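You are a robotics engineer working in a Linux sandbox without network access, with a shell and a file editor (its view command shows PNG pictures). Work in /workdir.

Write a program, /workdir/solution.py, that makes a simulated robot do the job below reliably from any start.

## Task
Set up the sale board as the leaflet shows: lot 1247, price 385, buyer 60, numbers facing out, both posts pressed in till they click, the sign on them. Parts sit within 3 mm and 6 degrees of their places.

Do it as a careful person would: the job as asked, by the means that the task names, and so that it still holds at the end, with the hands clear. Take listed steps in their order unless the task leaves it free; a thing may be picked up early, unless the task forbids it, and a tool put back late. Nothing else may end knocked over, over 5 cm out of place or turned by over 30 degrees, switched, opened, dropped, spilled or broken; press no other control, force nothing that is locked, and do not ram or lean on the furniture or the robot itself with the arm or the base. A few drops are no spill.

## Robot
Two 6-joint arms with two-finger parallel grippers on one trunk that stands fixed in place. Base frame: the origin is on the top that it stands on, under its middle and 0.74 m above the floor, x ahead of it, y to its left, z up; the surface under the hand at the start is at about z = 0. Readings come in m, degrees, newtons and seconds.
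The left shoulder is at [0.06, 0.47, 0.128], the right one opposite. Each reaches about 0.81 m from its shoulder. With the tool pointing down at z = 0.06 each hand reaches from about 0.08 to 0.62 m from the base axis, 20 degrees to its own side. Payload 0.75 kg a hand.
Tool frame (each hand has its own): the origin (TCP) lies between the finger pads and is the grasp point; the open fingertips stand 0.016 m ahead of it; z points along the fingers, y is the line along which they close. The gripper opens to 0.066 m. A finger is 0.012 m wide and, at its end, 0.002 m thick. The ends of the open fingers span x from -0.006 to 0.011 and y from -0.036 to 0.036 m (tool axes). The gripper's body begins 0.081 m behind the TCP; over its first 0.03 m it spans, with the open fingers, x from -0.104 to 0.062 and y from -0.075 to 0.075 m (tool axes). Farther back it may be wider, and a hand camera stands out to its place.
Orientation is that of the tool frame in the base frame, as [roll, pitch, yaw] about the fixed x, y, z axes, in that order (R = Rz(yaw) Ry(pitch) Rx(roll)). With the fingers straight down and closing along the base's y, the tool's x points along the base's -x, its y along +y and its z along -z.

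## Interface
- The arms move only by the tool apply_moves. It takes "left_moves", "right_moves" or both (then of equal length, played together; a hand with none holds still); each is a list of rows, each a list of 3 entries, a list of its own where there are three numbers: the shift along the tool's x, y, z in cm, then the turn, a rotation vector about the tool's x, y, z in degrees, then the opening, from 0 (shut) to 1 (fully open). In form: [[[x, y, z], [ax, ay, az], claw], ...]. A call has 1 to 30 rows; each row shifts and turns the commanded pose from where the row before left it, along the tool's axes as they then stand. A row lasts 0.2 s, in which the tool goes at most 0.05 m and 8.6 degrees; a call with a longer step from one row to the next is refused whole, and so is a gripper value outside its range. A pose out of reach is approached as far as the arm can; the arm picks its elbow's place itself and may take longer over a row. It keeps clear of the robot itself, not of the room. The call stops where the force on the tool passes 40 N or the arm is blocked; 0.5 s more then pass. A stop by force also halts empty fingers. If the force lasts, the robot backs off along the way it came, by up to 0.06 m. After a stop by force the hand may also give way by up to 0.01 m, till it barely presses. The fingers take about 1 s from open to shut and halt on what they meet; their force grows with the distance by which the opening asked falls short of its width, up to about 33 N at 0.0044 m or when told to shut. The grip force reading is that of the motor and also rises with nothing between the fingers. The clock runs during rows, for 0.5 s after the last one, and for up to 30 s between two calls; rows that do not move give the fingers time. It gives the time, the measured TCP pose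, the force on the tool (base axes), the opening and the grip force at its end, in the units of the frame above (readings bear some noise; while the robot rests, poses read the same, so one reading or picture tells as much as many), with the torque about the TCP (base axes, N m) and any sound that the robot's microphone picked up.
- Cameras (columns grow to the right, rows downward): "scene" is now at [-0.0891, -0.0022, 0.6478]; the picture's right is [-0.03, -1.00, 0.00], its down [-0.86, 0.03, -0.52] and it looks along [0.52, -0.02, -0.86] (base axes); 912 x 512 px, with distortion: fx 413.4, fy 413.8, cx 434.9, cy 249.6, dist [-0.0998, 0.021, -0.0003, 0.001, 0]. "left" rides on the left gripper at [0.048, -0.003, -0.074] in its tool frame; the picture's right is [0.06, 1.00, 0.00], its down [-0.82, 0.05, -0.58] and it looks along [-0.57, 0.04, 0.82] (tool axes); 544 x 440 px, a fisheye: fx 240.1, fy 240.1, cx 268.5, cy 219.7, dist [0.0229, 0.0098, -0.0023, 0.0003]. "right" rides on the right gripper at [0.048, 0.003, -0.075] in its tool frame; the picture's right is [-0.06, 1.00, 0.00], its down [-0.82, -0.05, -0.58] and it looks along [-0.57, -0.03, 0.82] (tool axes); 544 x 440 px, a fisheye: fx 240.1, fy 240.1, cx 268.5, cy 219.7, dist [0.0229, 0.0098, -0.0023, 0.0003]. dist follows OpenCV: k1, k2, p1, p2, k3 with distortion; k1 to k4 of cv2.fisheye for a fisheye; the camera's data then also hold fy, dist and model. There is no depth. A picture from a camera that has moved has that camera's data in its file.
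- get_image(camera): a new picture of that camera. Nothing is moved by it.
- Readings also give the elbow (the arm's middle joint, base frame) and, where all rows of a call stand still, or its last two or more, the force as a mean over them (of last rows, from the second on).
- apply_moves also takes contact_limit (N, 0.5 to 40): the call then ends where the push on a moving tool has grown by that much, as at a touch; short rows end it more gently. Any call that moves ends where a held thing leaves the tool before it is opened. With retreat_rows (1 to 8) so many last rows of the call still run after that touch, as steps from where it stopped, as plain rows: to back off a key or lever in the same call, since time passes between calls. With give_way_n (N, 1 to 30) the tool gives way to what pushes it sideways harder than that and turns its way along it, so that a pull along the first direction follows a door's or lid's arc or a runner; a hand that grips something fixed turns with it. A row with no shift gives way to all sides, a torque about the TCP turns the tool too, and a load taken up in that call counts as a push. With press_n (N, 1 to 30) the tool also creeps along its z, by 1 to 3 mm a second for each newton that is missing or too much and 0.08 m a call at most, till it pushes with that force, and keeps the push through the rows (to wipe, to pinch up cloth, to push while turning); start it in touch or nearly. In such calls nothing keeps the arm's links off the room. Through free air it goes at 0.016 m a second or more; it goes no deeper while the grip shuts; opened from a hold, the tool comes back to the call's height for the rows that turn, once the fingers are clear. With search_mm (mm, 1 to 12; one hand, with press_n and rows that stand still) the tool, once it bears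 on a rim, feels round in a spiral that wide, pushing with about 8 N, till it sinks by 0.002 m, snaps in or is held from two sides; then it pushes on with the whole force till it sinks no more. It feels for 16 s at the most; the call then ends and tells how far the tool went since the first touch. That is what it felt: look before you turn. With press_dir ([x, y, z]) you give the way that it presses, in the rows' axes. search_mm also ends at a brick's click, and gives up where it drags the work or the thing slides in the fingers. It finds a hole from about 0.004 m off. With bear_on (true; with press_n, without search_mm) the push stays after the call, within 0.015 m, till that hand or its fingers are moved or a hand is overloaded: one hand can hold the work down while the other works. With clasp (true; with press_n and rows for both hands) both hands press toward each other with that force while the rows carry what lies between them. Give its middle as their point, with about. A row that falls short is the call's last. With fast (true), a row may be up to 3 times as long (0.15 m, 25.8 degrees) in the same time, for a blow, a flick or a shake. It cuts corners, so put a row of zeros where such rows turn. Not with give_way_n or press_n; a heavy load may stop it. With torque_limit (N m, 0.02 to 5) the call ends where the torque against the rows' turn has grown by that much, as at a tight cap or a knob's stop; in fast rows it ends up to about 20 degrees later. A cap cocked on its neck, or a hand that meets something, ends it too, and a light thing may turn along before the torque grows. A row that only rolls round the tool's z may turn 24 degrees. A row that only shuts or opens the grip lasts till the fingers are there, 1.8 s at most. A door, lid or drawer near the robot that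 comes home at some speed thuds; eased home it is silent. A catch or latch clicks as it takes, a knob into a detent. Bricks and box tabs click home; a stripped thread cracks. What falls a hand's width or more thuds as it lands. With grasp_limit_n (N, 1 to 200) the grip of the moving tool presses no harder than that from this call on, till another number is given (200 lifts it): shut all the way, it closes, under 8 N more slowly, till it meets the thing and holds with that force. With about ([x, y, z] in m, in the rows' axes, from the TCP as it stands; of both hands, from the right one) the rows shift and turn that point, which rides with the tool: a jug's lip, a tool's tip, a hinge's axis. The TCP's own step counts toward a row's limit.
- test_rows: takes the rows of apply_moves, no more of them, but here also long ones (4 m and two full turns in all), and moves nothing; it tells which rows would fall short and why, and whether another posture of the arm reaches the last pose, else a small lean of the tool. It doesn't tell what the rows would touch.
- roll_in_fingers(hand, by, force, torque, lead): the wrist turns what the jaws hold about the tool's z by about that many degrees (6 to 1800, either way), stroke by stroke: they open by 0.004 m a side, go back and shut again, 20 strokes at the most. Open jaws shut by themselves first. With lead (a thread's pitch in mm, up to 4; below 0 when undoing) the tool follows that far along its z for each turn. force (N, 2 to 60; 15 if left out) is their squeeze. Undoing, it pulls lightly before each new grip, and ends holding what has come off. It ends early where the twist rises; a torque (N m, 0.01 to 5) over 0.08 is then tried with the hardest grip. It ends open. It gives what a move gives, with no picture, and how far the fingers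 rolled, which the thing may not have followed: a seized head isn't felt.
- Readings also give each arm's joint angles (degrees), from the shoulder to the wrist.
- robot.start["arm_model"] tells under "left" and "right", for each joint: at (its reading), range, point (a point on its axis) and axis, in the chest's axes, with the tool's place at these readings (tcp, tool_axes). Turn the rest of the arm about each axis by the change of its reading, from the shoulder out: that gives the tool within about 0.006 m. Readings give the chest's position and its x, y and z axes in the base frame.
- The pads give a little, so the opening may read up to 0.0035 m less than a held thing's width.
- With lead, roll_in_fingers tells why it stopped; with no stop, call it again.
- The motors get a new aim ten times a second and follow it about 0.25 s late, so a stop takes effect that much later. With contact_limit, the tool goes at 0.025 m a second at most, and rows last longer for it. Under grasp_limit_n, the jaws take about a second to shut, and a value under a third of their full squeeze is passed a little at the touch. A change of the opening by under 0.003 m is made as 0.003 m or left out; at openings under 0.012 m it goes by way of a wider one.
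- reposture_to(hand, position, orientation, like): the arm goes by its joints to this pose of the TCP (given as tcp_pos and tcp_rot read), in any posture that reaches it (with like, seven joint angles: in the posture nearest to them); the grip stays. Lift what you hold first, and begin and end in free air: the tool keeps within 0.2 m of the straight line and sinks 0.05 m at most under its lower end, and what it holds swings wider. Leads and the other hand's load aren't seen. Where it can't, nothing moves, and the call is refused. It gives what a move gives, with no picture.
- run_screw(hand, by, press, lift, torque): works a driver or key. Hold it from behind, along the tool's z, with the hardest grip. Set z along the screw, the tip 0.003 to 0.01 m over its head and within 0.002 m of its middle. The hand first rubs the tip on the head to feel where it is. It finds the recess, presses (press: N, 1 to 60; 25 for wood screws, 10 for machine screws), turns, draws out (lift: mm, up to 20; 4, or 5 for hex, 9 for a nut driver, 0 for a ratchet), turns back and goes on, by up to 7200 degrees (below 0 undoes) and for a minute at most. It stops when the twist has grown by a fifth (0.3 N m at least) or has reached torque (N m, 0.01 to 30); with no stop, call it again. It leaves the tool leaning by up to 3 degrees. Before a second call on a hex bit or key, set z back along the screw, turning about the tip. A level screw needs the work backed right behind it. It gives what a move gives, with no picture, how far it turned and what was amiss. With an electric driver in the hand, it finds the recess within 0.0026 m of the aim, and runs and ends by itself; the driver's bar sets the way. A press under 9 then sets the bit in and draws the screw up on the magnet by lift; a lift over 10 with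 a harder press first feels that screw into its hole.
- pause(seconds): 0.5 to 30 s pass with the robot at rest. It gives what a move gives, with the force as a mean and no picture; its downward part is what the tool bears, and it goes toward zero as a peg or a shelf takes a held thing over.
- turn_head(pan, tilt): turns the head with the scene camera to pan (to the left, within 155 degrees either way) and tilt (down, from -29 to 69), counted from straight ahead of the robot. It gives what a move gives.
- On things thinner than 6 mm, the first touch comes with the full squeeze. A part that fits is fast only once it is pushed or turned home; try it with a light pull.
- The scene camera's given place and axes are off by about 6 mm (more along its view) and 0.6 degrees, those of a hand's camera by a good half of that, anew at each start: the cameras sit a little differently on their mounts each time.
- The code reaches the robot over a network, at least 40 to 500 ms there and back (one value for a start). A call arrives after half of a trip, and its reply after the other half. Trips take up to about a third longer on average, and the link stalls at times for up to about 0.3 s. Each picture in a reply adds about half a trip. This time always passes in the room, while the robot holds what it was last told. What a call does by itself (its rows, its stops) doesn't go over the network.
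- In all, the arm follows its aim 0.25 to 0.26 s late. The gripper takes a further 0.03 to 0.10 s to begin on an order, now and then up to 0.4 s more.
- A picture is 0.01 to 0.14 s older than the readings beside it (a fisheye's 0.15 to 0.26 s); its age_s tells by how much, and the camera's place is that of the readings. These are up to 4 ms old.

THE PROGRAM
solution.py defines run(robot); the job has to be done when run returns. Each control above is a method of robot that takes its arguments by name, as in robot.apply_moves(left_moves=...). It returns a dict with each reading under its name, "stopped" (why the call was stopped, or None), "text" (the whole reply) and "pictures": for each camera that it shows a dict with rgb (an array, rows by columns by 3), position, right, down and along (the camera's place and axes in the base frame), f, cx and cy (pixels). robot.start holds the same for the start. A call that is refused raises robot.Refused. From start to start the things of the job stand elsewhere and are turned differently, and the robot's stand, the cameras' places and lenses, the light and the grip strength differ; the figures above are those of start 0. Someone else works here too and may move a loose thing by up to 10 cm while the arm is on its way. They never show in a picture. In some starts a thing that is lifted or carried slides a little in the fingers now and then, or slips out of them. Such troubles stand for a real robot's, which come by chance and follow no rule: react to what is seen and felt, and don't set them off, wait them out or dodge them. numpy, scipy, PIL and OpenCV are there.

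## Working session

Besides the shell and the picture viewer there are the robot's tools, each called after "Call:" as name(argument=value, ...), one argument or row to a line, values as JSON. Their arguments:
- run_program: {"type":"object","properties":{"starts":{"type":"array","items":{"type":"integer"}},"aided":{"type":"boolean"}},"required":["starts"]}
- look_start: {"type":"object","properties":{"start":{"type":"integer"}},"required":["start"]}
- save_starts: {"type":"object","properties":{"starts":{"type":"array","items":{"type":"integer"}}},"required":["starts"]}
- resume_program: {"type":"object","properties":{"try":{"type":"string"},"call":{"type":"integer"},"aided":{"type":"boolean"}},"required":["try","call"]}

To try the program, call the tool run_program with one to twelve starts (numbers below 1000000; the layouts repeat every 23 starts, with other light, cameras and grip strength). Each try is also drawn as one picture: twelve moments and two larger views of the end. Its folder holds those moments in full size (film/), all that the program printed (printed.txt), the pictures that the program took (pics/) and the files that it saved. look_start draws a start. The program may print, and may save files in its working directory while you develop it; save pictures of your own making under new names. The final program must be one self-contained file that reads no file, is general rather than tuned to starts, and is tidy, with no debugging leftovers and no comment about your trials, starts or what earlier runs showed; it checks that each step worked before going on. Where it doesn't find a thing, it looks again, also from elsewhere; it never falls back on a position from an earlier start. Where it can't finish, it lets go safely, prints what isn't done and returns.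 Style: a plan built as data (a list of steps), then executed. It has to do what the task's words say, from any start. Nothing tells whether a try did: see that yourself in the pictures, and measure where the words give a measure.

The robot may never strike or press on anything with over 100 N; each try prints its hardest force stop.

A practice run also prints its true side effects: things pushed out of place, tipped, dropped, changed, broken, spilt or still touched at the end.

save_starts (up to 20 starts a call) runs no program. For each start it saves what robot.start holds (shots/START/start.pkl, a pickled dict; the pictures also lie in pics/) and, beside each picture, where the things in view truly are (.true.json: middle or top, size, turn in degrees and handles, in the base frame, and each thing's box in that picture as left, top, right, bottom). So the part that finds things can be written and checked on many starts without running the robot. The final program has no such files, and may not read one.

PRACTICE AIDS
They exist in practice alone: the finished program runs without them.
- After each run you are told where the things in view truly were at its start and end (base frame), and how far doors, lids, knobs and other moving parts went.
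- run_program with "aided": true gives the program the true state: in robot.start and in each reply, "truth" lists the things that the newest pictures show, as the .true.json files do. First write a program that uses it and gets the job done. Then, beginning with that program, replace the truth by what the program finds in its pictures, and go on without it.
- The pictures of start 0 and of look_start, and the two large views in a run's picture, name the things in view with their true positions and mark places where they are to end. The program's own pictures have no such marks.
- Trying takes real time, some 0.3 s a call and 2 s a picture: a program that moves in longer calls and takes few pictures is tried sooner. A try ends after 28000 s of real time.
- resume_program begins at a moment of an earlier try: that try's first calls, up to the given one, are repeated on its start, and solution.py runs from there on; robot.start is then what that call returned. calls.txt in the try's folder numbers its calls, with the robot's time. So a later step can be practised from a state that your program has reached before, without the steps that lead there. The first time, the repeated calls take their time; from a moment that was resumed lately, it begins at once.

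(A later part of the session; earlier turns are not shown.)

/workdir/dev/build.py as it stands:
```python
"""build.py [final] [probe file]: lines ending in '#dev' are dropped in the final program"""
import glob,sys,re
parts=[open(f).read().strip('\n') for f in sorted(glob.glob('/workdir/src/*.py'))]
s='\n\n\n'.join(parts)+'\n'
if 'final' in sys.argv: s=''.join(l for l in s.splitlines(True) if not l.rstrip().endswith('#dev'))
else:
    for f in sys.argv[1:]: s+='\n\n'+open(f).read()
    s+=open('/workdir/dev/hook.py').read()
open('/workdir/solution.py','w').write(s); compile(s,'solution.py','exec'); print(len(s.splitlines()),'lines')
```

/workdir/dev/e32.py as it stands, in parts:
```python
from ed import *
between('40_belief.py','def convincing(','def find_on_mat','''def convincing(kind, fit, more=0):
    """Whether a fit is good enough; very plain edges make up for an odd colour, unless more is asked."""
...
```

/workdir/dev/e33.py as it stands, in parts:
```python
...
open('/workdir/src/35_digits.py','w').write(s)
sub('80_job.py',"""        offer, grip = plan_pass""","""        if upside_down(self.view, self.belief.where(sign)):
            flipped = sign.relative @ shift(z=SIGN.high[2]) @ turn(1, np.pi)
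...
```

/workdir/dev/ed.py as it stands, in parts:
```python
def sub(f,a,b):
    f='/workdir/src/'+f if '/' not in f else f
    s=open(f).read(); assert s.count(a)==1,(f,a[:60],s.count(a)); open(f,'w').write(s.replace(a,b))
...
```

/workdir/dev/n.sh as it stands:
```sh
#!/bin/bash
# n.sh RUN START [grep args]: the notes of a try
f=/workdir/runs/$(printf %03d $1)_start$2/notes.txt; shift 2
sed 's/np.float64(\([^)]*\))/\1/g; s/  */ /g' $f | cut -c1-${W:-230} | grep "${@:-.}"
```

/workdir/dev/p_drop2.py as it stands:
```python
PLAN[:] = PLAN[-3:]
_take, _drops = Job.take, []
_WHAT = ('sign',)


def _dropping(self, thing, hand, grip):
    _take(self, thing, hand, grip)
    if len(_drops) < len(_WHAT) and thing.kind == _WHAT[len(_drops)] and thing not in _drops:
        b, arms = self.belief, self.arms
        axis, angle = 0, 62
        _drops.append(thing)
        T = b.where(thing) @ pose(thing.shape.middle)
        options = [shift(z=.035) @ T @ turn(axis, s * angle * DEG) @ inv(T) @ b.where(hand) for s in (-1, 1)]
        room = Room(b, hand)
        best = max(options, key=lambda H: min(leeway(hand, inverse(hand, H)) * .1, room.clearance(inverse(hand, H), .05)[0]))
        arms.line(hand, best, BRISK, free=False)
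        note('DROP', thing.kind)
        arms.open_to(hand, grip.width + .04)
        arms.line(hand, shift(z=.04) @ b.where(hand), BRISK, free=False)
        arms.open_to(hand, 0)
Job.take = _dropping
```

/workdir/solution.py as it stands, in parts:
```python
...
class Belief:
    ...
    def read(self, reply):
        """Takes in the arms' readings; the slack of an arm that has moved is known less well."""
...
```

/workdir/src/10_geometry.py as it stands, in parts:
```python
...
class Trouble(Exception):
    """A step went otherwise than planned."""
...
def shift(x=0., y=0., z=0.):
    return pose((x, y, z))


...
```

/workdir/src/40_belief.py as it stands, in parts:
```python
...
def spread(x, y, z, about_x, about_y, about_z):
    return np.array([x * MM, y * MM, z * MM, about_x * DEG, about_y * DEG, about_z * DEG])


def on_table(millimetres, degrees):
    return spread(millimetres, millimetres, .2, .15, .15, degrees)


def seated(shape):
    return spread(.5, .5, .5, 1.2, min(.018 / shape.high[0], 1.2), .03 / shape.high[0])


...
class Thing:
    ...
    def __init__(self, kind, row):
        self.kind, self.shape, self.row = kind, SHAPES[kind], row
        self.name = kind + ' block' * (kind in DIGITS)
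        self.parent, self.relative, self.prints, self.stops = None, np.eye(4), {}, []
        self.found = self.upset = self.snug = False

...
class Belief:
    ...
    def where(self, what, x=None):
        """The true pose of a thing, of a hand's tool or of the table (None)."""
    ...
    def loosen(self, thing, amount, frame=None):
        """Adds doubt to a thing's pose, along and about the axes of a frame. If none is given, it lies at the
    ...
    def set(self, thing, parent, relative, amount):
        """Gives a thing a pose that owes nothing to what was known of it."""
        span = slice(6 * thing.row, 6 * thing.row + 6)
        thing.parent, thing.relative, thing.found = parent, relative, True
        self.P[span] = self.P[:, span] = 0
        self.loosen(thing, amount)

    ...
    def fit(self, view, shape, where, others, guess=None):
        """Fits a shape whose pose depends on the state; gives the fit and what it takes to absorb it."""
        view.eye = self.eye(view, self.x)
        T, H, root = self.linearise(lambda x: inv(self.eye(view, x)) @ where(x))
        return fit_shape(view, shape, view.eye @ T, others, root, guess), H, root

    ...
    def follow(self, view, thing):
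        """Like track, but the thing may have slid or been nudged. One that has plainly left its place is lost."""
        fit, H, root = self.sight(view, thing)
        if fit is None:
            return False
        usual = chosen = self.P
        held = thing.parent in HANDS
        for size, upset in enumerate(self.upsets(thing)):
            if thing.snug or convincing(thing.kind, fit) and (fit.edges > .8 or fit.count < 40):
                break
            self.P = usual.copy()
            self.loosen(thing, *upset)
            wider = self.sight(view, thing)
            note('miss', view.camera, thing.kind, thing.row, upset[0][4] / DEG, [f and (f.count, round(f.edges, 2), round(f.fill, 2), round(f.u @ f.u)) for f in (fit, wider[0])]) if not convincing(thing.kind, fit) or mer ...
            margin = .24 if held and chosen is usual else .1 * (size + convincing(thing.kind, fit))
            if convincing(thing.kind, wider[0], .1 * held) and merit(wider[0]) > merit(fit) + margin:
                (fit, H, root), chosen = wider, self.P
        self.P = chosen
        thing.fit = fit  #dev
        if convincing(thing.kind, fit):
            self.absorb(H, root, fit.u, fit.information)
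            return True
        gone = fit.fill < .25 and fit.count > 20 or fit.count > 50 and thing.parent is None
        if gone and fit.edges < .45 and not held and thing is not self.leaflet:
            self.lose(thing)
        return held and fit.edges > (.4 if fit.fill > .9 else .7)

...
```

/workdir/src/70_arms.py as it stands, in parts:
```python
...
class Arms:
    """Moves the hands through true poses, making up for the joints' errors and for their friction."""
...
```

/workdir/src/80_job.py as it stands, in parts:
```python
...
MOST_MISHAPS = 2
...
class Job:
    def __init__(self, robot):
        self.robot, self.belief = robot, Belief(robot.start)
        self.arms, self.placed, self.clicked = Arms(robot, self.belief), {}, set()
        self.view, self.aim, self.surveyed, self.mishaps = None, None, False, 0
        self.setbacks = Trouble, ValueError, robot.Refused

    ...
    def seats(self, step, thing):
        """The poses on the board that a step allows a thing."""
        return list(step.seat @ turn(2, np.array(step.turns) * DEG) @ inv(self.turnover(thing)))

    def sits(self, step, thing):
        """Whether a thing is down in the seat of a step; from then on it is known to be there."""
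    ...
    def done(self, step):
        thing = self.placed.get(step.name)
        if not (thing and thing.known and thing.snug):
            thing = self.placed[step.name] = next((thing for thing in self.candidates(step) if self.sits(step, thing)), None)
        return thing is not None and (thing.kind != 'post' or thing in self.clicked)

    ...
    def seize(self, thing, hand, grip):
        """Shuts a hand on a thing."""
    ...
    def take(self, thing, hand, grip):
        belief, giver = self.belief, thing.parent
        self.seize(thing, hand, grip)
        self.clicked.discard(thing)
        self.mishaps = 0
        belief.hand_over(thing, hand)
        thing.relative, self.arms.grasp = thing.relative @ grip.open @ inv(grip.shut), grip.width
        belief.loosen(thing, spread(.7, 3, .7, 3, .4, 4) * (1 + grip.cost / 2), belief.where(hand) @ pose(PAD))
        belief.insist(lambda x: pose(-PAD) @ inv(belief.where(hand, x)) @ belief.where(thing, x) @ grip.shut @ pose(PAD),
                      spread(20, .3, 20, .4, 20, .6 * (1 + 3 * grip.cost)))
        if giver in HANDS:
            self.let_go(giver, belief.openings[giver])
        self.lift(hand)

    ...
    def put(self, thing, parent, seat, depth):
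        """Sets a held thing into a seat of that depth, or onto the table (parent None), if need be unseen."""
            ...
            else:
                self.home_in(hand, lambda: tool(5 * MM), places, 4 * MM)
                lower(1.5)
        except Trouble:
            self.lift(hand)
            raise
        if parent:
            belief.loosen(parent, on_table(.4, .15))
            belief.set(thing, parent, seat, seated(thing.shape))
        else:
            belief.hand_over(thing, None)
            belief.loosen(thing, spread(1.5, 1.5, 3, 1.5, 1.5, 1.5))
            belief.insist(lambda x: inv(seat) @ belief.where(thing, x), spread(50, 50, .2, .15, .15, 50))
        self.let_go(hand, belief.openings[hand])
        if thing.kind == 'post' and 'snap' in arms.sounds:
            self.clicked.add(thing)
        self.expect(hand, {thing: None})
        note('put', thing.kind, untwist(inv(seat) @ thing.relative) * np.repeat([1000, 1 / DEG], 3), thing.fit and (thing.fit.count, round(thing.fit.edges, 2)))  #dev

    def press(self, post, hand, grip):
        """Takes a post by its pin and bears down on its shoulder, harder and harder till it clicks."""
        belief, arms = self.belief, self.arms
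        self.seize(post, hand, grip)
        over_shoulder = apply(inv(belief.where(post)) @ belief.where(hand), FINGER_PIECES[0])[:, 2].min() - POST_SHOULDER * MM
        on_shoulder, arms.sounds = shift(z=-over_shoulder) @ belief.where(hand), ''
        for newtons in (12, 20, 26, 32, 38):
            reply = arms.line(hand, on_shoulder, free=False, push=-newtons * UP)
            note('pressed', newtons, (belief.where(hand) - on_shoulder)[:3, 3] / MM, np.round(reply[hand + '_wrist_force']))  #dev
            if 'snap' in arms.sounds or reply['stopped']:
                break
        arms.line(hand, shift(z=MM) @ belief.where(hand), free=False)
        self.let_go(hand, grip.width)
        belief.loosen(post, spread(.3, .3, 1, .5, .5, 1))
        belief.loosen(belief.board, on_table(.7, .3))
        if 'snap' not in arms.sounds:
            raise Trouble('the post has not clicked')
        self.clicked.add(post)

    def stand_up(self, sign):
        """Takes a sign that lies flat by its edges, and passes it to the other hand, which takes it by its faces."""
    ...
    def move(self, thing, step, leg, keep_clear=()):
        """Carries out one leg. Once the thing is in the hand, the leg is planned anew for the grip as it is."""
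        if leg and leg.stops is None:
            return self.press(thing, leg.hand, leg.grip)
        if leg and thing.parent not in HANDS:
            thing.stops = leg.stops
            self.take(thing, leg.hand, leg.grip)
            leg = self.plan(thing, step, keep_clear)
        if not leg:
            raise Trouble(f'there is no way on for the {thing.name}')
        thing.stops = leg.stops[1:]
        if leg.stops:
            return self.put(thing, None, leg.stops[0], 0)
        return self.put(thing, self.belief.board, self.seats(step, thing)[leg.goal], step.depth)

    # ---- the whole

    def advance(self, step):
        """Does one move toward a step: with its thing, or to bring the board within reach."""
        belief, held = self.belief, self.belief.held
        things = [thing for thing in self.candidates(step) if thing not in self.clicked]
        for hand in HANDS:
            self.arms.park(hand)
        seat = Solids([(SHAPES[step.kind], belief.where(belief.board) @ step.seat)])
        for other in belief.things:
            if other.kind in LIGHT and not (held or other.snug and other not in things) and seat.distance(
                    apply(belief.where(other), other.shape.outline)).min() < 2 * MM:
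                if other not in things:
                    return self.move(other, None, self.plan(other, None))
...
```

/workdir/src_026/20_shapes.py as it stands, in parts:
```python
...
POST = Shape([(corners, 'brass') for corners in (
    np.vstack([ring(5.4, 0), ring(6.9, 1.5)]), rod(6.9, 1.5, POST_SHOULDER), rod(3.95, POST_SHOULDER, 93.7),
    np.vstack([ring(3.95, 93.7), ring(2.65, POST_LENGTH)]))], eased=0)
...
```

```bash
cd /workdir/dev; cat > e40.py <<'EOF'
from ed import sub
J, B = '80_job.py', '40_belief.py'
sub(B, """    It is upset once it may lie anyhow, and snug while it is sure to sit in a seat of its parent.\"\"\"""",
       """    It is upset once it may lie anyhow, snug while it is sure to sit in a seat of its parent, and fast once it
    has clicked home there.\"\"\"""")
sub(B, "self.found = self.upset = self.snug = False", "self.found = self.upset = self.snug = self.fast = False")
sub(B, "if gone and fit.edges < .45 and not held and thing is not self.leaflet:",
       "if gone and fit.edges < .45 and not (held or thing.fast or thing is self.leaflet):")
sub(J, "self.arms, self.placed, self.clicked = Arms(robot, self.belief), {}, set()", "self.arms, self.placed = Arms(robot, self.belief), {}")
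sub(J, "(thing.kind != 'post' or thing in self.clicked)", "(thing.kind != 'post' or thing.fast)")
sub(J, "        self.clicked.discard(thing)\n", "")
sub(J, """            belief.set(thing, parent, seat, seated(thing.shape))
        else:""", """            belief.set(thing, parent, seat, seated(thing.shape))
            thing.snug = thing.kind == 'post'
        else:""")
sub(J, """        if thing.kind == 'post' and 'snap' in arms.sounds:
            self.clicked.add(thing)
""", """        thing.fast = thing.snug and 'snap' in arms.sounds
""")
sub(J, """    def press(self, post, hand, grip):
        \"\"\"Takes a post by its pin and bears down on its shoulder, harder and harder till it clicks.\"\"\"
        belief, arms = self.belief, self.arms
        self.seize(post, hand, grip)
""", """    def press(self, post, seat, hand, grip):
        \"\"\"Takes a post by its pin and bears down on its shoulder, harder and harder till it clicks.\"\"\"
        belief, arms = self.belief, self.arms
        post.snug, arms.sounds = self.mishaps < MOST_MISHAPS, ''
        self.seize(post, hand, grip)
""")
sub(J, "        on_shoulder, arms.sounds = shift(z=-over_shoulder) @ belief.where(hand), ''\n", "        on_shoulder = shift(z=-over_shoulder) @ belief.where(hand)\n")
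sub(J, """        belief.loosen(post, spread(.3, .3, 1, .5, .5, 1))
        belief.loosen(belief.board, on_table(.7, .3))
        if 'snap' not in arms.sounds:
            raise Trouble('the post has not clicked')
        self.clicked.add(post)
""", """        belief.loosen(belief.board, on_table(.7, .3))
        if 'snap' not in arms.sounds:
            raise Trouble('the post has not clicked')
        belief.set(post, belief.board, seat, seated(POST))
        post.snug = post.fast = True
""")
sub(J, "return self.press(thing, leg.hand, leg.grip)", "return self.press(thing, step.seat, leg.hand, leg.grip)")
sub(J, "        return self.put(thing, self.belief.board, self.seats(step, thing)[leg.goal], step.depth)\n",
"""        self.put(thing, self.belief.board, self.seats(step, thing)[leg.goal], step.depth)
        if not self.sits(step, thing):
            raise Trouble(f'the {thing.name} is not down in its seat')
""")
sub(J, "if thing not in self.clicked]", "if not thing.fast]")
EOF
cat ed.py; python e40.py; grep -n "clicked" ../src/*.py
```

```text
def sub(f,a,b):
    f='/workdir/src/'+f if '/' not in f else f
    s=open(f).read(); assert s.count(a)==1,(f,a[:60],s.count(a)); open(f,'w').write(s.replace(a,b))
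def between(f,a,z,b):
    """replaces from a up to (not including) z"""
    f='/workdir/src/'+f if '/' not in f else f
    s=open(f).read(); assert s.count(a)==1,(f,a[:60],s.count(a)); i=s.index(a); j=s.index(z,i+1) if z else len(s); open(f,'w').write(s[:i]+b+s[j:])
../src/40_belief.py:81:    has clicked home there."""
../src/80_job.py:342:            raise Trouble('the post has not clicked')
```

```bash
cd /workdir; python dev/build.py dev/p_drop2.py && python -c "import ast;ast.parse(open('solution.py').read())" && echo ok
```

```text
2107 lines
ok
```

Call:
run_program(
  starts=[3,11],
  aided=true,
)

```text
start 3: the program ran to its end; ended at 334 s after 138 calls; force stops 0; side effects: none; picture: runs/030_start3/film.png
truly, at the start (base frame, m): stepped board middle [0.39, -0.041, 0.066], turned 93.0 degrees; figure three block middle [0.228, 0.394, 0.028], turned 130.0 degrees; figure one block middle [0.139, 0.083, 0.028], turned 103.0 degrees; figure zero block middle [0.487, 0.327, 0.028], turned -52.0 degrees; figure seven block middle [0.189, 0.038, 0.028], turned 142.0 degrees; figure five block middle [0.487, 0.273, 0.028], turned -16.0 degrees; figure four block middle [0.099, 0.057, 0.028], turned -84.0 degrees; figure six block middle [0.419, -0.418, 0.028], turned -171.0 degrees; figure eight block middle [0.128, -0.202, 0.028], turned -67.0 degrees; figure two block middle [0.196, -0.226, 0.028], turned -45.0 degrees; red sign middle [0.398, 0.162, 0.025], turned -1.0 degrees; brass post middle [0.249, -0.335, 0.052], turned -55.0 degrees; brass post middle [0.281, -0.38, 0.052], turned -55.0 degrees; post holder middle [0.265, -0.358, 0.012], turned -55.0 degrees; figure nine block middle [0.305, 0.273, 0.028], turned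 -87.0 degrees; leaflet middle [0.622, -0.402, 0.133], turned -92.0 degrees
truly, at the end (base frame, m): stepped board middle [0.39, -0.041, 0.066], turned 93.0 degrees; figure three block middle [0.228, 0.394, 0.028], turned 130.0 degrees; figure one block middle [0.139, 0.083, 0.028], turned 103.0 degrees; figure zero block middle [0.487, 0.327, 0.028], turned -52.0 degrees; figure seven block middle [0.189, 0.038, 0.028], turned 142.0 degrees; figure five block middle [0.487, 0.273, 0.028], turned -16.0 degrees; figure four block middle [0.099, 0.057, 0.028], turned -84.0 degrees; figure six block middle [0.419, -0.418, 0.028], turned -171.0 degrees; figure eight block middle [0.128, -0.202, 0.028], turned -67.0 degrees; figure two block middle [0.196, -0.226, 0.028], turned -45.0 degrees; red sign middle [0.305, -0.044, 0.173], turned 93.0 degrees; brass post middle [0.311, -0.164, 0.121], turned 93.0 degrees; brass post middle [0.3, 0.075, 0.121], turned -102.0 degrees; post holder middle [0.264, -0.358, 0.012], turned -55.0 degrees; figure nine block middle [0.305, 0.273, 0.028], turned -87.0 degrees; dome nut middle [0.135, 0.635, 0.011], turned -56.0 degrees
At the sign: the sign has slipped from the fingers.
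The sale board is set up.
calls 139 pictures 44 t 333.1 cpu 32

start 11: the program ran to its end; ended at 790 s after 293 calls; force stops 0; side effects: board n9 was pushed out of place; picture: runs/030_start11/film.png
truly, at the start (base frame, m): stepped board middle [0.318, -0.069, 0.066], turned 87.0 degrees; figure three block middle [0.155, -0.16, 0.028], turned -170.0 degrees; figure one block middle [0.525, 0.154, 0.028], turned 8.0 degrees; figure zero block middle [0.136, 0.202, 0.028], turned 100.0 degrees; figure seven block middle [0.129, -0.065, 0.028], turned -63.0 degrees; figure five block middle [0.151, 0.051, 0.028], turned -50.0 degrees; figure four block middle [0.389, -0.297, 0.028], turned 169.0 degrees; figure six block middle [0.287, -0.402, 0.028], turned -158.0 degrees; figure eight block middle [0.205, -0.416, 0.028], turned 98.0 degrees; figure two block middle [0.316, -0.3, 0.028], turned -106.0 degrees; red sign middle [0.31, 0.287, 0.025], turned -91.0 degrees; brass post middle [0.234, -0.273, 0.052], turned -77.0 degrees; brass post middle [0.247, -0.328, 0.052], turned -77.0 degrees; leaflet middle [0.546, -0.38, 0.133], turned -88.0 degrees; outer cheek middle [0.312, 0.653, 0.015], turned -90.0 degrees; plate rest middle [0.265, 0.655, 0.006], turned -90.0 degrees
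truly, at the end (base frame, m): stepped board middle [0.318, -0.069, 0.066], turned 87.0 degrees; figure three block middle [0.155, -0.16, 0.028], turned -170.0 degrees; figure one block middle [0.525, 0.154, 0.028], turned 8.0 degrees; figure zero block middle [0.136, 0.202, 0.028], turned 100.0 degrees; figure seven block middle [0.129, -0.065, 0.028], turned -63.0 degrees; figure five block middle [0.151, 0.051, 0.028], turned -50.0 degrees; figure four block middle [0.389, -0.297, 0.028], turned 169.0 degrees; figure six block middle [0.287, -0.402, 0.028], turned -158.0 degrees; figure eight block middle [0.205, -0.416, 0.028], turned 98.0 degrees; figure two block middle [0.316, -0.3, 0.028], turned -106.0 degrees; red sign middle [0.26, 0.299, 0.018], turned -88.0 degrees; brass post middle [0.228, -0.185, 0.121], turned -141.0 degrees; brass post middle [0.241, 0.055, 0.121], turned -93.0 degrees; post holder middle [0.24, -0.301, 0.012], turned -78.0 degrees; middle cheek middle [0.215, 0.659, 0.014], turned -90.0 degrees; outer cheek middle [0.312, 0.653, 0.015], turned -90.0 degrees
At the sign: the sign has slipped from the fingers.
At the sign: the sign does not show where it should.
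At the sign: the sign has moved.
At the sign: the sign does not show where it should.
At the sign: the sign does not show where it should.
At the sign: the sign has moved.
At the sign: the sign has moved.
At the sign: the sign does not show where it should.
At the sign: the sign does not show where it should.
At the sign: the sign does not show where it should.
Not done: the sign.
calls 294 pictures 108 t 790.0 cpu 127
```

```bash
cd /workdir/dev; W=170 ./n.sh 30 11 -v "found scene [wyb].* 0. \]" | sed -n '/DROP/,$p' | head -70; ls ../runs/030_start11/pics | head -80 | tr '\n' ' '
```

```text
[100 t=185.9] DROP sign
[103 t=190.2] lost sign 11
[103 t=190.2] TROUBLE the sign has slipped from the fingers 
[105 t=191.4] miss left yellow 19 0.15 [(68, 0.33, 0.41, 4), (76, 0.27, 0.41, 1)]
[105 t=191.4] lost yellow 19
[105 t=191.4] found left sign 11 [0.28 0.2 0. ] [0. 0. 1.] 0.32 0.63
[105 t=191.4] found left yellow 19 [0.25 0.23 0.01] [ 0. -1. 0.] 0.85 0.83
[107 t=199.2] miss scene sign 11 0.15 [(106, 0.19, 0.57, 4), (103, 0.24, 0.63, 10)]
[107 t=199.2] lost sign 11
[123 t=248.4] found left sign 11 [0.29 0.3 0.01] [ 0. -1. 0.] 0.54 0.78
[123 t=248.4] ===== the sign
[126 t=258.6] miss left sign 11 0.15 [(82, 0.55, 0.77, 0), (82, 0.55, 0.79, 0)]
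[126 t=258.6] lost sign 11
[126 t=258.6] TROUBLE the sign does not show where it should 
[136 t=291.5] miss left yellow 19 0.15 [(32, 0.52, 0.67, 0), (32, 0.53, 0.77, 1)]
[136 t=291.5] found left sign 11 [0.28 0.29 0.01] [ 0. -1. 0.] 0.66 0.51
[136 t=291.5] ===== the sign
[140 t=306.6] miss left sign 11 0.15 [(91, 0.0, 0.7, 0), (96, 0.18, 0.88, 4)]
[140 t=306.6] lost sign 11
[140 t=306.6] found left sign 11 [0.23 0.36 0.01] [ 0. -1. 0.] 0.45 0.62
[140 t=306.6] TROUBLE the sign has moved 
[142 t=313.7] ===== the sign
[144 t=320.4] miss left sign 11 0.15 [(76, 0.53, 0.73, 0), (76, 0.53, 0.72, 0)]
[144 t=320.4] lost sign 11
[144 t=320.4] TROUBLE the sign does not show where it should 
[155 t=352.0] miss left yellow 19 0.15 [(44, 0.43, 0.97, 0), (44, 0.39, 1.0, 0)]
[185 t=442.4] miss left yellow 19 0.15 [(39, 0.53, 0.72, 0), (38, 0.62, 0.76, 0)]
[202 t=501.5] found left sign 11 [0.24 0.29 0.01] [ 0. -1. 0.] 0.63 0.71
[202 t=501.5] ===== the sign
[205 t=512.7] miss left sign 11 0.15 [(79, 0.49, 0.85, 0), (79, 0.49, 0.79, 0)]
[205 t=512.7] lost sign 11
[205 t=512.7] TROUBLE the sign does not show where it should 
[221 t=559.1] miss left yellow 19 0.15 [(45, 0.4, 0.91, 0), (45, 0.56, 0.67, 6)]
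[221 t=559.1] found left sign 11 [0.24 0.3 0.01] [ 0. -1. 0.] 0.53 0.7
[221 t=559.1] ===== the sign
[224 t=568.6] miss left sign 11 0.15 [(80, 0.28, 0.75, 0), (81, 0.28, 0.76, 0)]
[224 t=568.6] lost sign 11
[224 t=568.6] miss left yellow 19 0.15 [(84, 0.3, 0.53, 0), (84, 0.56, 0.57, 0)]
[224 t=568.6] found left sign 11 [0.24 0.22 0.01] [ 0. -1. 0.] 0.48 0.59
[224 t=568.6] TROUBLE the sign has moved 
[226 t=575.6] miss scene yellow 19 0.15 [(31, 0.12, 0.93, 1), (36, 0.79, 1.0, 5)]
[226 t=575.6] ===== the sign
[228 t=581.6] miss left sign 11 0.15 [(98, 0.15, 0.71, 1), (92, 0.08, 0.77, 0)]
[228 t=581.6] lost sign 11
[228 t=581.6] found left sign 11 [0.23 0.35 0.01] [ 0. -1. 0.] 0.3 0.69
[228 t=581.6] TROUBLE the sign has moved 
[230 t=587.9] ===== the sign
[232 t=595.2] miss left sign 11 0.15 [(89, 0.19, 0.74, 0), (89, 0.19, 0.77, 0)]
[232 t=595.2] lost sign 11
[232 t=595.2] TROUBLE the sign does not show where it should 
[238 t=615.6] miss left yellow 19 0.15 [(21, 0.3, 0.73, 0), (30, 0.46, 0.4, 5)]
[251 t=659.6] found left sign 11 [0.24 0.3 0. ] [0. 0. 1.] 0.82 0.99
[251 t=659.6] ===== the sign
[252 t=665.9] plan 1.9 [(0, 'l', 58, 1.2), (1, 'l', 58, 0.7)]
[254 t=671.6] home 0 [ 3.47 0.54 -0. ] 3.61
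[256 t=673.1] miss left sign 11 0.15 [(70, 0.5, 0.99, 0), (70, 0.53, 1.0, 0)]
[256 t=673.1] lost sign 11
[256 t=673.1] TROUBLE the sign does not show where it should 
[289 t=772.9] found right sign 11 [0.25 0.24 0. ] [0. 0. 1.] 0.97 0.88
[289 t=772.9] ===== the sign
[290 t=778.8] plan 2.8 [(0, 'l', 36, 1.4), (1, 'l', 36, 1.3)]
[292 t=784.3] miss left sign 11 0.15 [(93, 0.51, 0.98, 2), (93, 0.51, 1.0, 0)]
[292 t=784.3] lost sign 11
[292 t=784.3] TROUBLE the sign does not show where it should 
000_left.json 000_left.png 000_right.json 000_right.png 000_scene.json 000_scene.png 006_scene.json 006_scene.png 009_left.json 009_left.png 013_right.json 013_right.png 015_scene.json 015_scene.png 018_right.json 018_right.png 020_right.json 020_right.png 024_right.json 024_right.png 029_right.json 029_right.png 031_right.json 031_right.png 039_right.json 039_right.png 043_scene.json 043_scene.png 047_right.json 047_right.png 051_right.json 051_right.png 061_scene.json 061_scene.png 064_right.json 064_right.png 066_right.json 066_right.png 071_right.json 071_right.png 073_right.json 073_right.png 076_right.json 076_right.png 080_right.json 080_right.png 085_right.json 085_right.png 089_right.json 089_right.png 091_right.json 091_right.png 097_right.json 097_right.png 100_scene.json 100_scene.png 102_left.json 102_left.png 104_left.json 104_left.png 107_left.json 107_left.png 115_scene.json 115_scene.png 117_left.json 117_left.png 119_left.json 119_left.png 129_left.json 129_left.png 131_scene.json 131_scene.png 135_left.json 135_left.png 140_right.json 140_right.png 143_left.json 143_left.png 146_left.json 146_left.png 
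```

View /workdir/runs/030_start11/film.png

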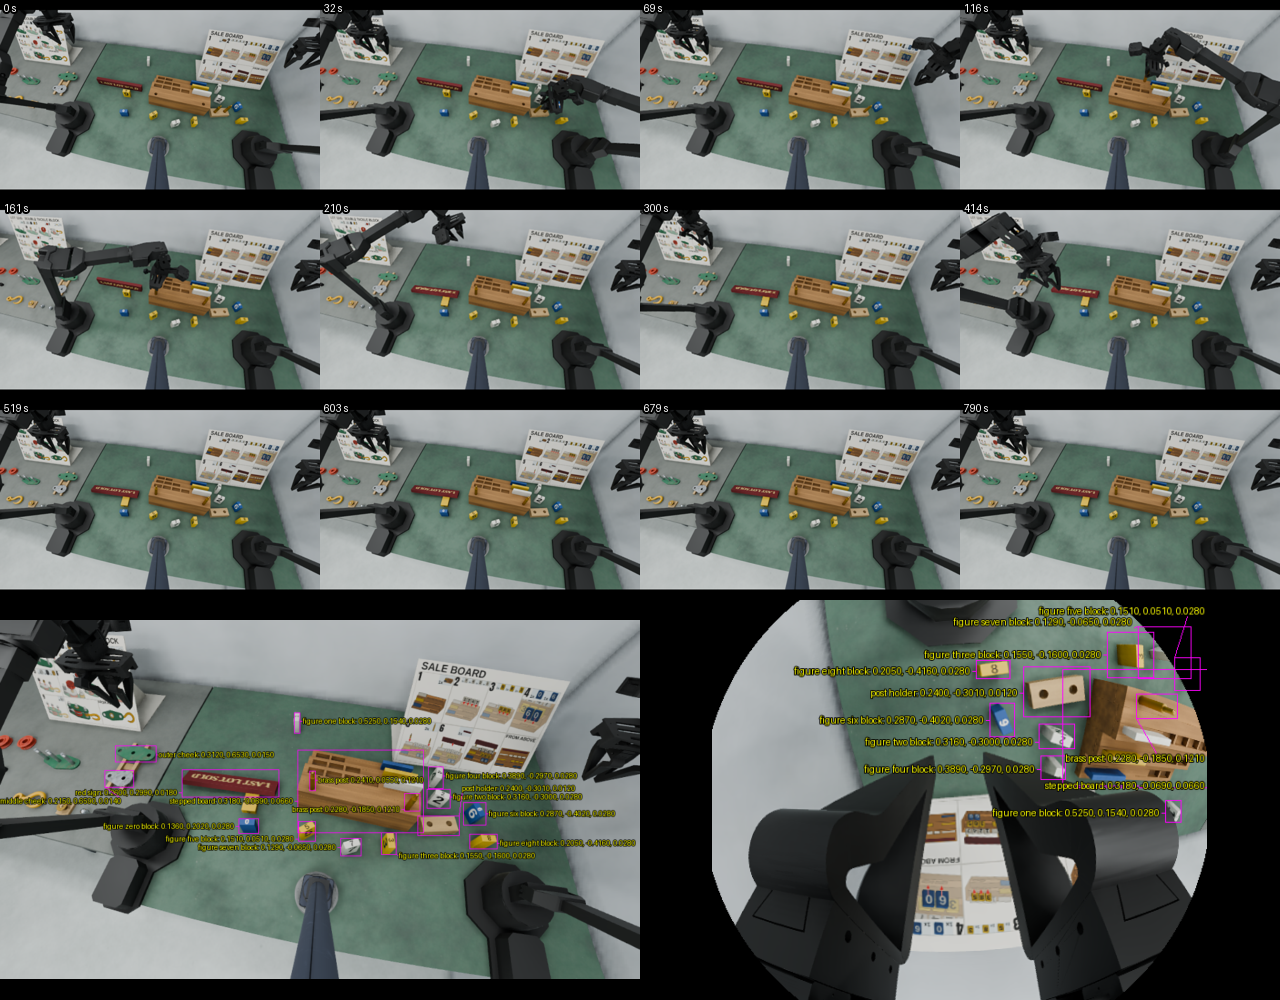

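```bash
cd /workdir; python dev/build.py; cp -r src src_031; cat src/10_geometry.py src/20_shapes.py
```

```text
2084 lines
"""Sets up the sale board: number blocks into their pockets, two posts pressed home, the sign on top.

One Kalman filter holds the arms' and cameras' errors and the pose of every thing; it is fed by
fitting edge models of the things to the pictures. A planner picks hand, grip and path for each move.
Metres and radians throughout; a pose is a 4 x 4 matrix; a thing's frame has x to its right, y to
its back and z up, with the origin in the middle of its foot.
"""
import contextlib
import itertools
from collections import Counter, namedtuple

import cv2
import numpy as np
from scipy.spatial import ConvexHull
from scipy.spatial.transform import Rotation

MM, DEG = 1e-3, np.pi / 180
HANDS = ('left', 'right')
OTHER = dict(left='right', right='left')
UP = np.array([0., 0., 1.])


class Trouble(Exception):
    """A step went otherwise than planned."""


# ---------------------------------------------------------------- poses

def pose(position=(0, 0, 0), rotation=np.eye(3)):
    position, rotation = np.asarray(position, float), np.asarray(rotation, float)
    T = np.zeros(np.broadcast_shapes(position.shape[:-1], rotation.shape[:-2]) + (4, 4))
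    T[..., :3, :3], T[..., :3, 3], T[..., 3, 3] = rotation, position, 1
    return T


def turn(axis, angle):
    """The pose turned about axis 0, 1 or 2; angle may be an array."""
    i, j = (axis + 1) % 3, (axis + 2) % 3
    T = np.zeros(np.shape(angle) + (4, 4))
    T[..., axis, axis] = T[..., 3, 3] = 1
    T[..., i, i] = T[..., j, j] = np.cos(angle)
    T[..., j, i] = np.sin(angle)
    T[..., i, j] = -T[..., j, i]
    return T


def shift(x=0., y=0., z=0.):
    return pose((x, y, z))


def inv(T):
    R = np.swapaxes(T[..., :3, :3], -1, -2)
    return pose(-(R @ T[..., :3, 3:])[..., 0], R)


def apply(T, points):
    return np.atleast_2d(points) @ np.swapaxes(T[..., :3, :3], -1, -2) + T[..., None, :3, 3]


def twist(d):
    """The pose of a shift and a rotation vector."""
    return pose(d[..., :3], Rotation.from_rotvec(d[..., 3:]).as_matrix())


def untwist(T):
    return np.concatenate([T[..., :3, 3], Rotation.from_matrix(T[..., :3, :3]).as_rotvec()], -1)


def carry(T):
    """The matrix that takes a small twist in the frame T to the same motion in T's parent frame."""
    R = T[:3, :3]
    return np.block([[R, np.cross(T[:3, 3], R.T).T], [np.zeros((3, 3)), R]])


def norm(v):
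    return np.linalg.norm(v, axis=-1)


def unit(v):
    return v / (norm(v)[..., None] + 1e-12)


# ---------------------------------------------------------------- the arms' kinematics

SHOULDER = {'left': np.array([.06, .47, .128]), 'right': np.array([.06, -.47, .128])}
ELBOW, FOREARM, HAND_LENGTH = np.array([.0595, 0, .3]), .3, .2
JOINT_LOW = {hand: np.array([waist, -95, 34, -120, 14, -170]) * DEG for hand, waist in zip(HANDS, (-75, -60))}
JOINT_HIGH = {hand: np.array([waist, 66, 165, 120, 121, 170]) * DEG for hand, waist in zip(HANDS, (60, 75))}


def links(hand, q):
    """The frames of the six joints and of the tool at joint angles q."""
    waist = pose(SHOULDER[hand]) @ turn(2, q[..., 0])
    shoulder = waist @ turn(1, q[..., 1])
    elbow = shoulder @ pose(ELBOW) @ turn(1, q[..., 2])
    roll = elbow @ shift(z=FOREARM) @ turn(2, q[..., 3])
    pitch = roll @ turn(1, q[..., 4])
    wrist = pitch @ turn(2, q[..., 5])
    return waist, shoulder, elbow, roll, pitch, wrist, wrist @ shift(z=HAND_LENGTH)


def forward(hand, q):
    return links(hand, q)[-1]


def inverse(hand, T):
    """The joint angles, elbow up, of a tool pose; beyond reach they are those of the stretched arm."""
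    w = T[..., :3, 3] - HAND_LENGTH * T[..., :3, 2] - SHOULDER[hand]
    upper, crook = norm(ELBOW), np.arctan2(ELBOW[0], ELBOW[2])
    bend = np.arccos(np.clip((norm(w) ** 2 - upper ** 2 - FOREARM ** 2) / (2 * upper * FOREARM), -1, 1))
    waist = np.arctan2(w[..., 1], w[..., 0])
    shoulder = (np.arctan2(norm(w[..., :2]), w[..., 2]) - crook
                - np.arctan2(FOREARM * np.sin(bend), upper + FOREARM * np.cos(bend)))
    M = turn(1, -shoulder - bend - crook) @ turn(2, -waist) @ T
    return np.stack([waist, shoulder, bend + crook, np.arctan2(M[..., 1, 2], M[..., 0, 2]),
                     np.arccos(np.clip(M[..., 2, 2], -1, 1)), np.arctan2(M[..., 2, 1], -M[..., 2, 0])], -1)


def leeway(hand, q):
    """How far the joints are from the ends of their working ranges (below 0: outside)."""
    return np.minimum(q - JOINT_LOW[hand], JOINT_HIGH[hand] - q).min(-1)


def jacobian(hand, q):
    """The tool's speed and spin (base axes) for each joint's speed."""
    *frames, tool = links(hand, q)
    axes = np.array([F[:3, k] for F, k in zip(frames, (2, 1, 1, 2, 1, 2))])
    return np.hstack([np.cross(axes, [tool[:3, 3] - F[:3, 3] for F in frames]), axes]).T


# ---------------------------------------------------------------- shapes

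# Each paint's colour on an upright face and on a level one.
PAINTS = dict(mat=((108, 140, 118), (108, 140, 118)), wood=((120, 88, 44), (175, 140, 91)),
              white=((172, 180, 165), (223, 230, 218)), yellow=((156, 132, 25), (224, 204, 126)),
              blue=((35, 77, 104), (87, 134, 180)), red=((86, 40, 33), (141, 70, 68)),
              brass=((130, 98, 18), (140, 110, 40)), pine=((147, 131, 87), (200, 178, 135)),
              robot=((38, 42, 40), (48, 53, 50)))
PALETTE, ROOM_COLOUR = np.array(list(PAINTS.values()), float), np.array([185, 194, 185])
MAT, WOOD, WHITE = (list(PAINTS).index(paint) for paint in ('mat', 'wood', 'white'))
MOST_PLANES = 14


def box(x0, x1, y0, y1, z0, z1):
    return np.array(list(itertools.product((x0, x1), (y0, y1), (z0, z1)))) * MM


def ring(radius, z, x=0, y=0):
    a = np.arange(12) * 30 * DEG
    return np.c_[x + radius * np.cos(a), y + radius * np.sin(a), np.full(12, z)] * MM


def rod(radius, z0, z1, x=0, y=0):
    return np.vstack([ring(radius, z0, x, y), ring(radius, z1, x, y)])


class Shape:
    """Convex solids, each (corners, paint), with their edges eased, and the rims of holes in their tops.

    An edge is its two ends and the normals of its two faces; those of the rims come last.
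    """

    def __init__(self, solids, rims=(), eased=MM):
        planes, edges, owners = [], [], []
        for n, (corners, _) in enumerate(solids):
            hull = ConvexHull(corners)
            faces = np.round(hull.equations, 6) + 0.
            planes.append(np.resize(np.unique(faces, axis=0), (MOST_PLANES, 4)))
            for f, triangle in enumerate(hull.simplices):
                for k, g in enumerate(hull.neighbors[f]):
                    if g > f and faces[f, :3] @ faces[g, :3] < .9999:
                        edges.append([*corners[np.delete(triangle, k)], faces[f, :3], faces[g, :3]])
                        owners.append(n)
        for rim in rims:
            edges += [[a, b, UP, UP] for a, b in zip(rim, np.roll(rim, -1, 0))]
        self.edges, self.planes, self.eased = np.array(edges), np.array(planes), eased
        self.corners = [corners for corners, _ in solids]
        self.paints = np.array([list(PAINTS).index(paint) for _, paint in solids])
        self.edge_paints = self.paints[owners]
        self.centres = np.array([corners.mean(0) for corners in self.corners])
        self.radii = np.array([norm(corners - corners.mean(0)).max() for corners in self.corners])
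        self.low, self.high = np.vstack(self.corners).min(0), np.vstack(self.corners).max(0)
        self.middle = (self.low + self.high) / 2
        self.outline = np.vstack([np.linspace(a, b, 2 + int(norm(b - a) / .012)) for a, b, _, _ in self.edges])


def resting_poses(shape):
    """A shape on the table on each of its faces, the upright one first."""
    turns = [np.eye(4), turn(0, np.pi)] + [turn(axis, side * 90 * DEG) for axis in (0, 1) for side in (-1, 1)]
    return [shift(z=-apply(T, np.vstack(shape.corners))[:, 2].min()) @ T for T in turns]


def skin(corners, spacing):
    """Points all over a solid whose eight corners are ordered like those of a box."""
    c = corners.reshape(2, 2, 2, 3)
    steps = [np.linspace(0, 1, 1 + int(np.ceil(norm(np.diff(c, axis=k)).max() / spacing))) for k in range(3)]
    u = np.array(list(itertools.product(*steps)))
    u = u[((u == 0) | (u == 1)).any(1)]
    return np.einsum('ni,nj,nk,ijkd->nd', *[np.c_[1 - w, w] for w in u.T], c)


# The board's steps from the top down: paint of the row, front, back, height, line of the pockets, their count (mm).
STEPS = (('white', 12, 100, 98, 32, 4), ('yellow', -44, 12, 60, -24, 3), ('blue', -100, -44, 22, -80, 2))
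POCKET_DEPTH, POST_DEPTH, POST_SHOULDER, POST_LENGTH = 14, 25, 75, 95
POCKETS = {paint: [(121 - 48 * k, y, height) for k in reversed(range(count))]
           for paint, _, _, height, y, count in STEPS}
HOLES = [(-120, 84, 98), (120, 84, 98)]

BOARD = Shape([(box(-155, 155, front, back, 0, height), 'wood') for _, front, back, height, _, _ in STEPS]
              + [(box(-147, -57, y - 6, y + 6, height, height + 34), paint) for paint, _, _, height, y, _ in STEPS],
              [box(x - 20.7, x + 20.7, y - 9.75, y + 9.75, z, z)[[0, 4, 6, 2]]
               for row in POCKETS.values() for x, y, z in row] + [ring(7.4, z, x, y) for x, y, z in HOLES])
BLOCKS = {paint: Shape([(box(-20, 20, -9, 9, 0, 56), paint)]) for paint in POCKETS}
POST = Shape([(corners, 'brass') for corners in (
    np.vstack([ring(5.4, 0), ring(6.9, 1.5)]), rod(6.9, 1.5, POST_SHOULDER), rod(3.95, POST_SHOULDER, 93.7),
    np.vstack([ring(3.95, 93.7), ring(2.65, POST_LENGTH)]))], eased=0)
HOLDER = Shape([(box(-50, 50, -22, 22, 0, 24), 'pine')])
SIGN = Shape([(box(-140, 140, -9, 9, 0, 50), 'red')])
LEAFLET = Shape([(apply(shift(y=-96.5 * MM) @ turn(0, -26.9 * DEG), box(-210, 210, 0, 3, 0, 297)), 'white'),
                 (box(-210, 210, -94, 96.5, 0, 1), 'white')])
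POLE_LEAN = turn(1, -12.2 * DEG)
BODY = Shape([(rod(52, 0, 40), 'robot'), (apply(POLE_LEAN, rod(36, 0, 620)), 'robot')]
             + [(corners, 'robot') for y in (-470, 470)
                for corners in (rod(108, 0, 24, 60, y), rod(62, 0, 170, 60, y), box(-140, 0, y - 42, y + 42, 0, 50))])

# A finger's sections along the tool's z: z, then x and y (beyond the half opening) from and to (mm).
FINGER = ((16, -1.8, 8.1, 0, 2), (-20, -14.5, 15, 3.5, 18.3), (-40, -23, 23, 5.5, 27), (-68, -29, 29, 7, 29))
FINGER_PIECES = [np.array([[s[1 + i], s[3 + j], s[0]] for i in (0, 1) for j in (0, 1) for s in pair]) * MM
                 for pair in zip(FINGER, FINGER[1:])]
HAND_PIECES = [box(-36, 30, -75, 75, -100, -68), box(-104, -55, -26, 26, -130, -83), box(40, 62, -9, 9, -90, -68),
               box(-35, 35, -35, 35, -230, -100)]
FINGERS = {side: Shape([(corners * (1, side, 1), 'robot') for corners in FINGER_PIECES]) for side in (-1, 1)}
FINGERTIPS = {side: Shape([(FINGER_PIECES[0] * (1, side, 1), 'robot')]) for side in (-1, 1)}
PALM = Shape([(corners, 'robot') for corners in HAND_PIECES])
UPPER_ARM = Shape([(box(-35, 35, -48, 48, -30, 320), 'robot'), (box(0, 95, -48, 48, 265, 335), 'robot')])
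LOWER_ARM = Shape([(rod(46, 0, 320), 'robot')])
FULL_OPENING = .066
PAD = np.array([3., 0, 12]) * MM


def gripper_points():
    """Points on the gripper, the side to which each opens, and the room that each needs."""
    parts = [(skin(corners * (1, side, 1), spacing * MM), side, room * MM) for side in (-1, 1)
             for corners, spacing, room in zip(FINGER_PIECES, (8, 14, 16), (0, 2, 3))]
    parts += [(skin(corners, spacing * MM), 0, room * MM)
              for corners, spacing, room in zip(HAND_PIECES, (17, 18, 12, 26), (4, 5, 3, 10))]
    return (np.vstack([p for p, _, _ in parts]),
            *(np.concatenate([np.full(len(part[0]), part[k]) for part in parts]) for k in (1, 2)))


GRIPPER, GRIPPER_SIDE, GRIPPER_ROOM = gripper_points()


def arm_bodies(hand, q, opening):
    _, shoulder, elbow, _, _, _, tool = links(hand, q)
    return ([(UPPER_ARM, shoulder), (LOWER_ARM, elbow), (PALM, tool)]
            + [(FINGERS[side], tool @ shift(y=side * opening / 2)) for side in FINGERS])


class Solids:
    """The solids of several bodies, each (shape, pose), in the base frame."""

    def __init__(self, bodies):
        self.planes = np.vstack([shape.planes @ inv(T) for shape, T in bodies])
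        self.centres = np.vstack([apply(T, shape.centres) for shape, T in bodies])
        self.radii = np.concatenate([shape.radii for shape, _ in bodies])
        self.paints = np.concatenate([shape.paints for shape, _ in bodies])
        self.owners = np.concatenate([[k] * len(shape.paints) for k, (shape, _) in enumerate(bodies)])

    def distance(self, points, within=.05):
        """Each point's distance to the nearest solid, up to `within` (below 0: inside it)."""
        flat = points.reshape(-1, 3)
        nearest = np.full(len(flat), within)
        gaps = norm(self.centres - np.clip(self.centres, flat.min(0), flat.max(0))) - self.radii
        for k in np.flatnonzero(gaps < within):
            close = np.flatnonzero(((flat - self.centres[k]) ** 2).sum(1) < (self.radii[k] + within) ** 2)
            heights = self.planes[k, :, :3] @ flat[close].T + self.planes[k, :, 3:]
            nearest[close] = np.minimum(nearest[close], heights.max(0))
        return nearest.reshape(points.shape[:-1])

    def cast(self, origin, rays):
        """For each ray: how far it goes, and the body (-1: none), the paint and the colour that it meets."""
        depth, solid, level = np.full(len(rays), np.inf), np.full(len(rays), -1), np.zeros((len(rays), 1))
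        toward = self.centres - origin
        grazing = np.where(norm(toward) > self.radii, np.sqrt(abs(norm(toward) ** 2 - self.radii ** 2)), -np.inf)
        passes = rays @ toward.T > grazing
        for k in np.flatnonzero(passes.any(0)):
            i, planes = np.flatnonzero(passes[:, k]), self.planes[k]
            slope = rays[i] @ planes[:, :3].T + 1e-12
            t = -(planes[:, :3] @ origin + planes[:, 3]) / slope
            entries = np.where(slope < 0, t, -np.inf)
            enter, leave = entries.max(1), np.where(slope < 0, np.inf, t).min(1)
            hit = (0 < enter) & (enter < leave) & (enter < depth[i])
            depth[i[hit]], solid[i[hit]] = enter[hit], k
            level[i[hit], 0] = np.maximum(planes[entries[hit].argmax(1), 2], 0)
        paint = np.append(self.paints, MAT)[solid]
        colour = PALETTE[paint, 0] * (1 - level) + PALETTE[paint, 1] * level
        return depth, np.append(self.owners, -1)[solid], paint, colour
```

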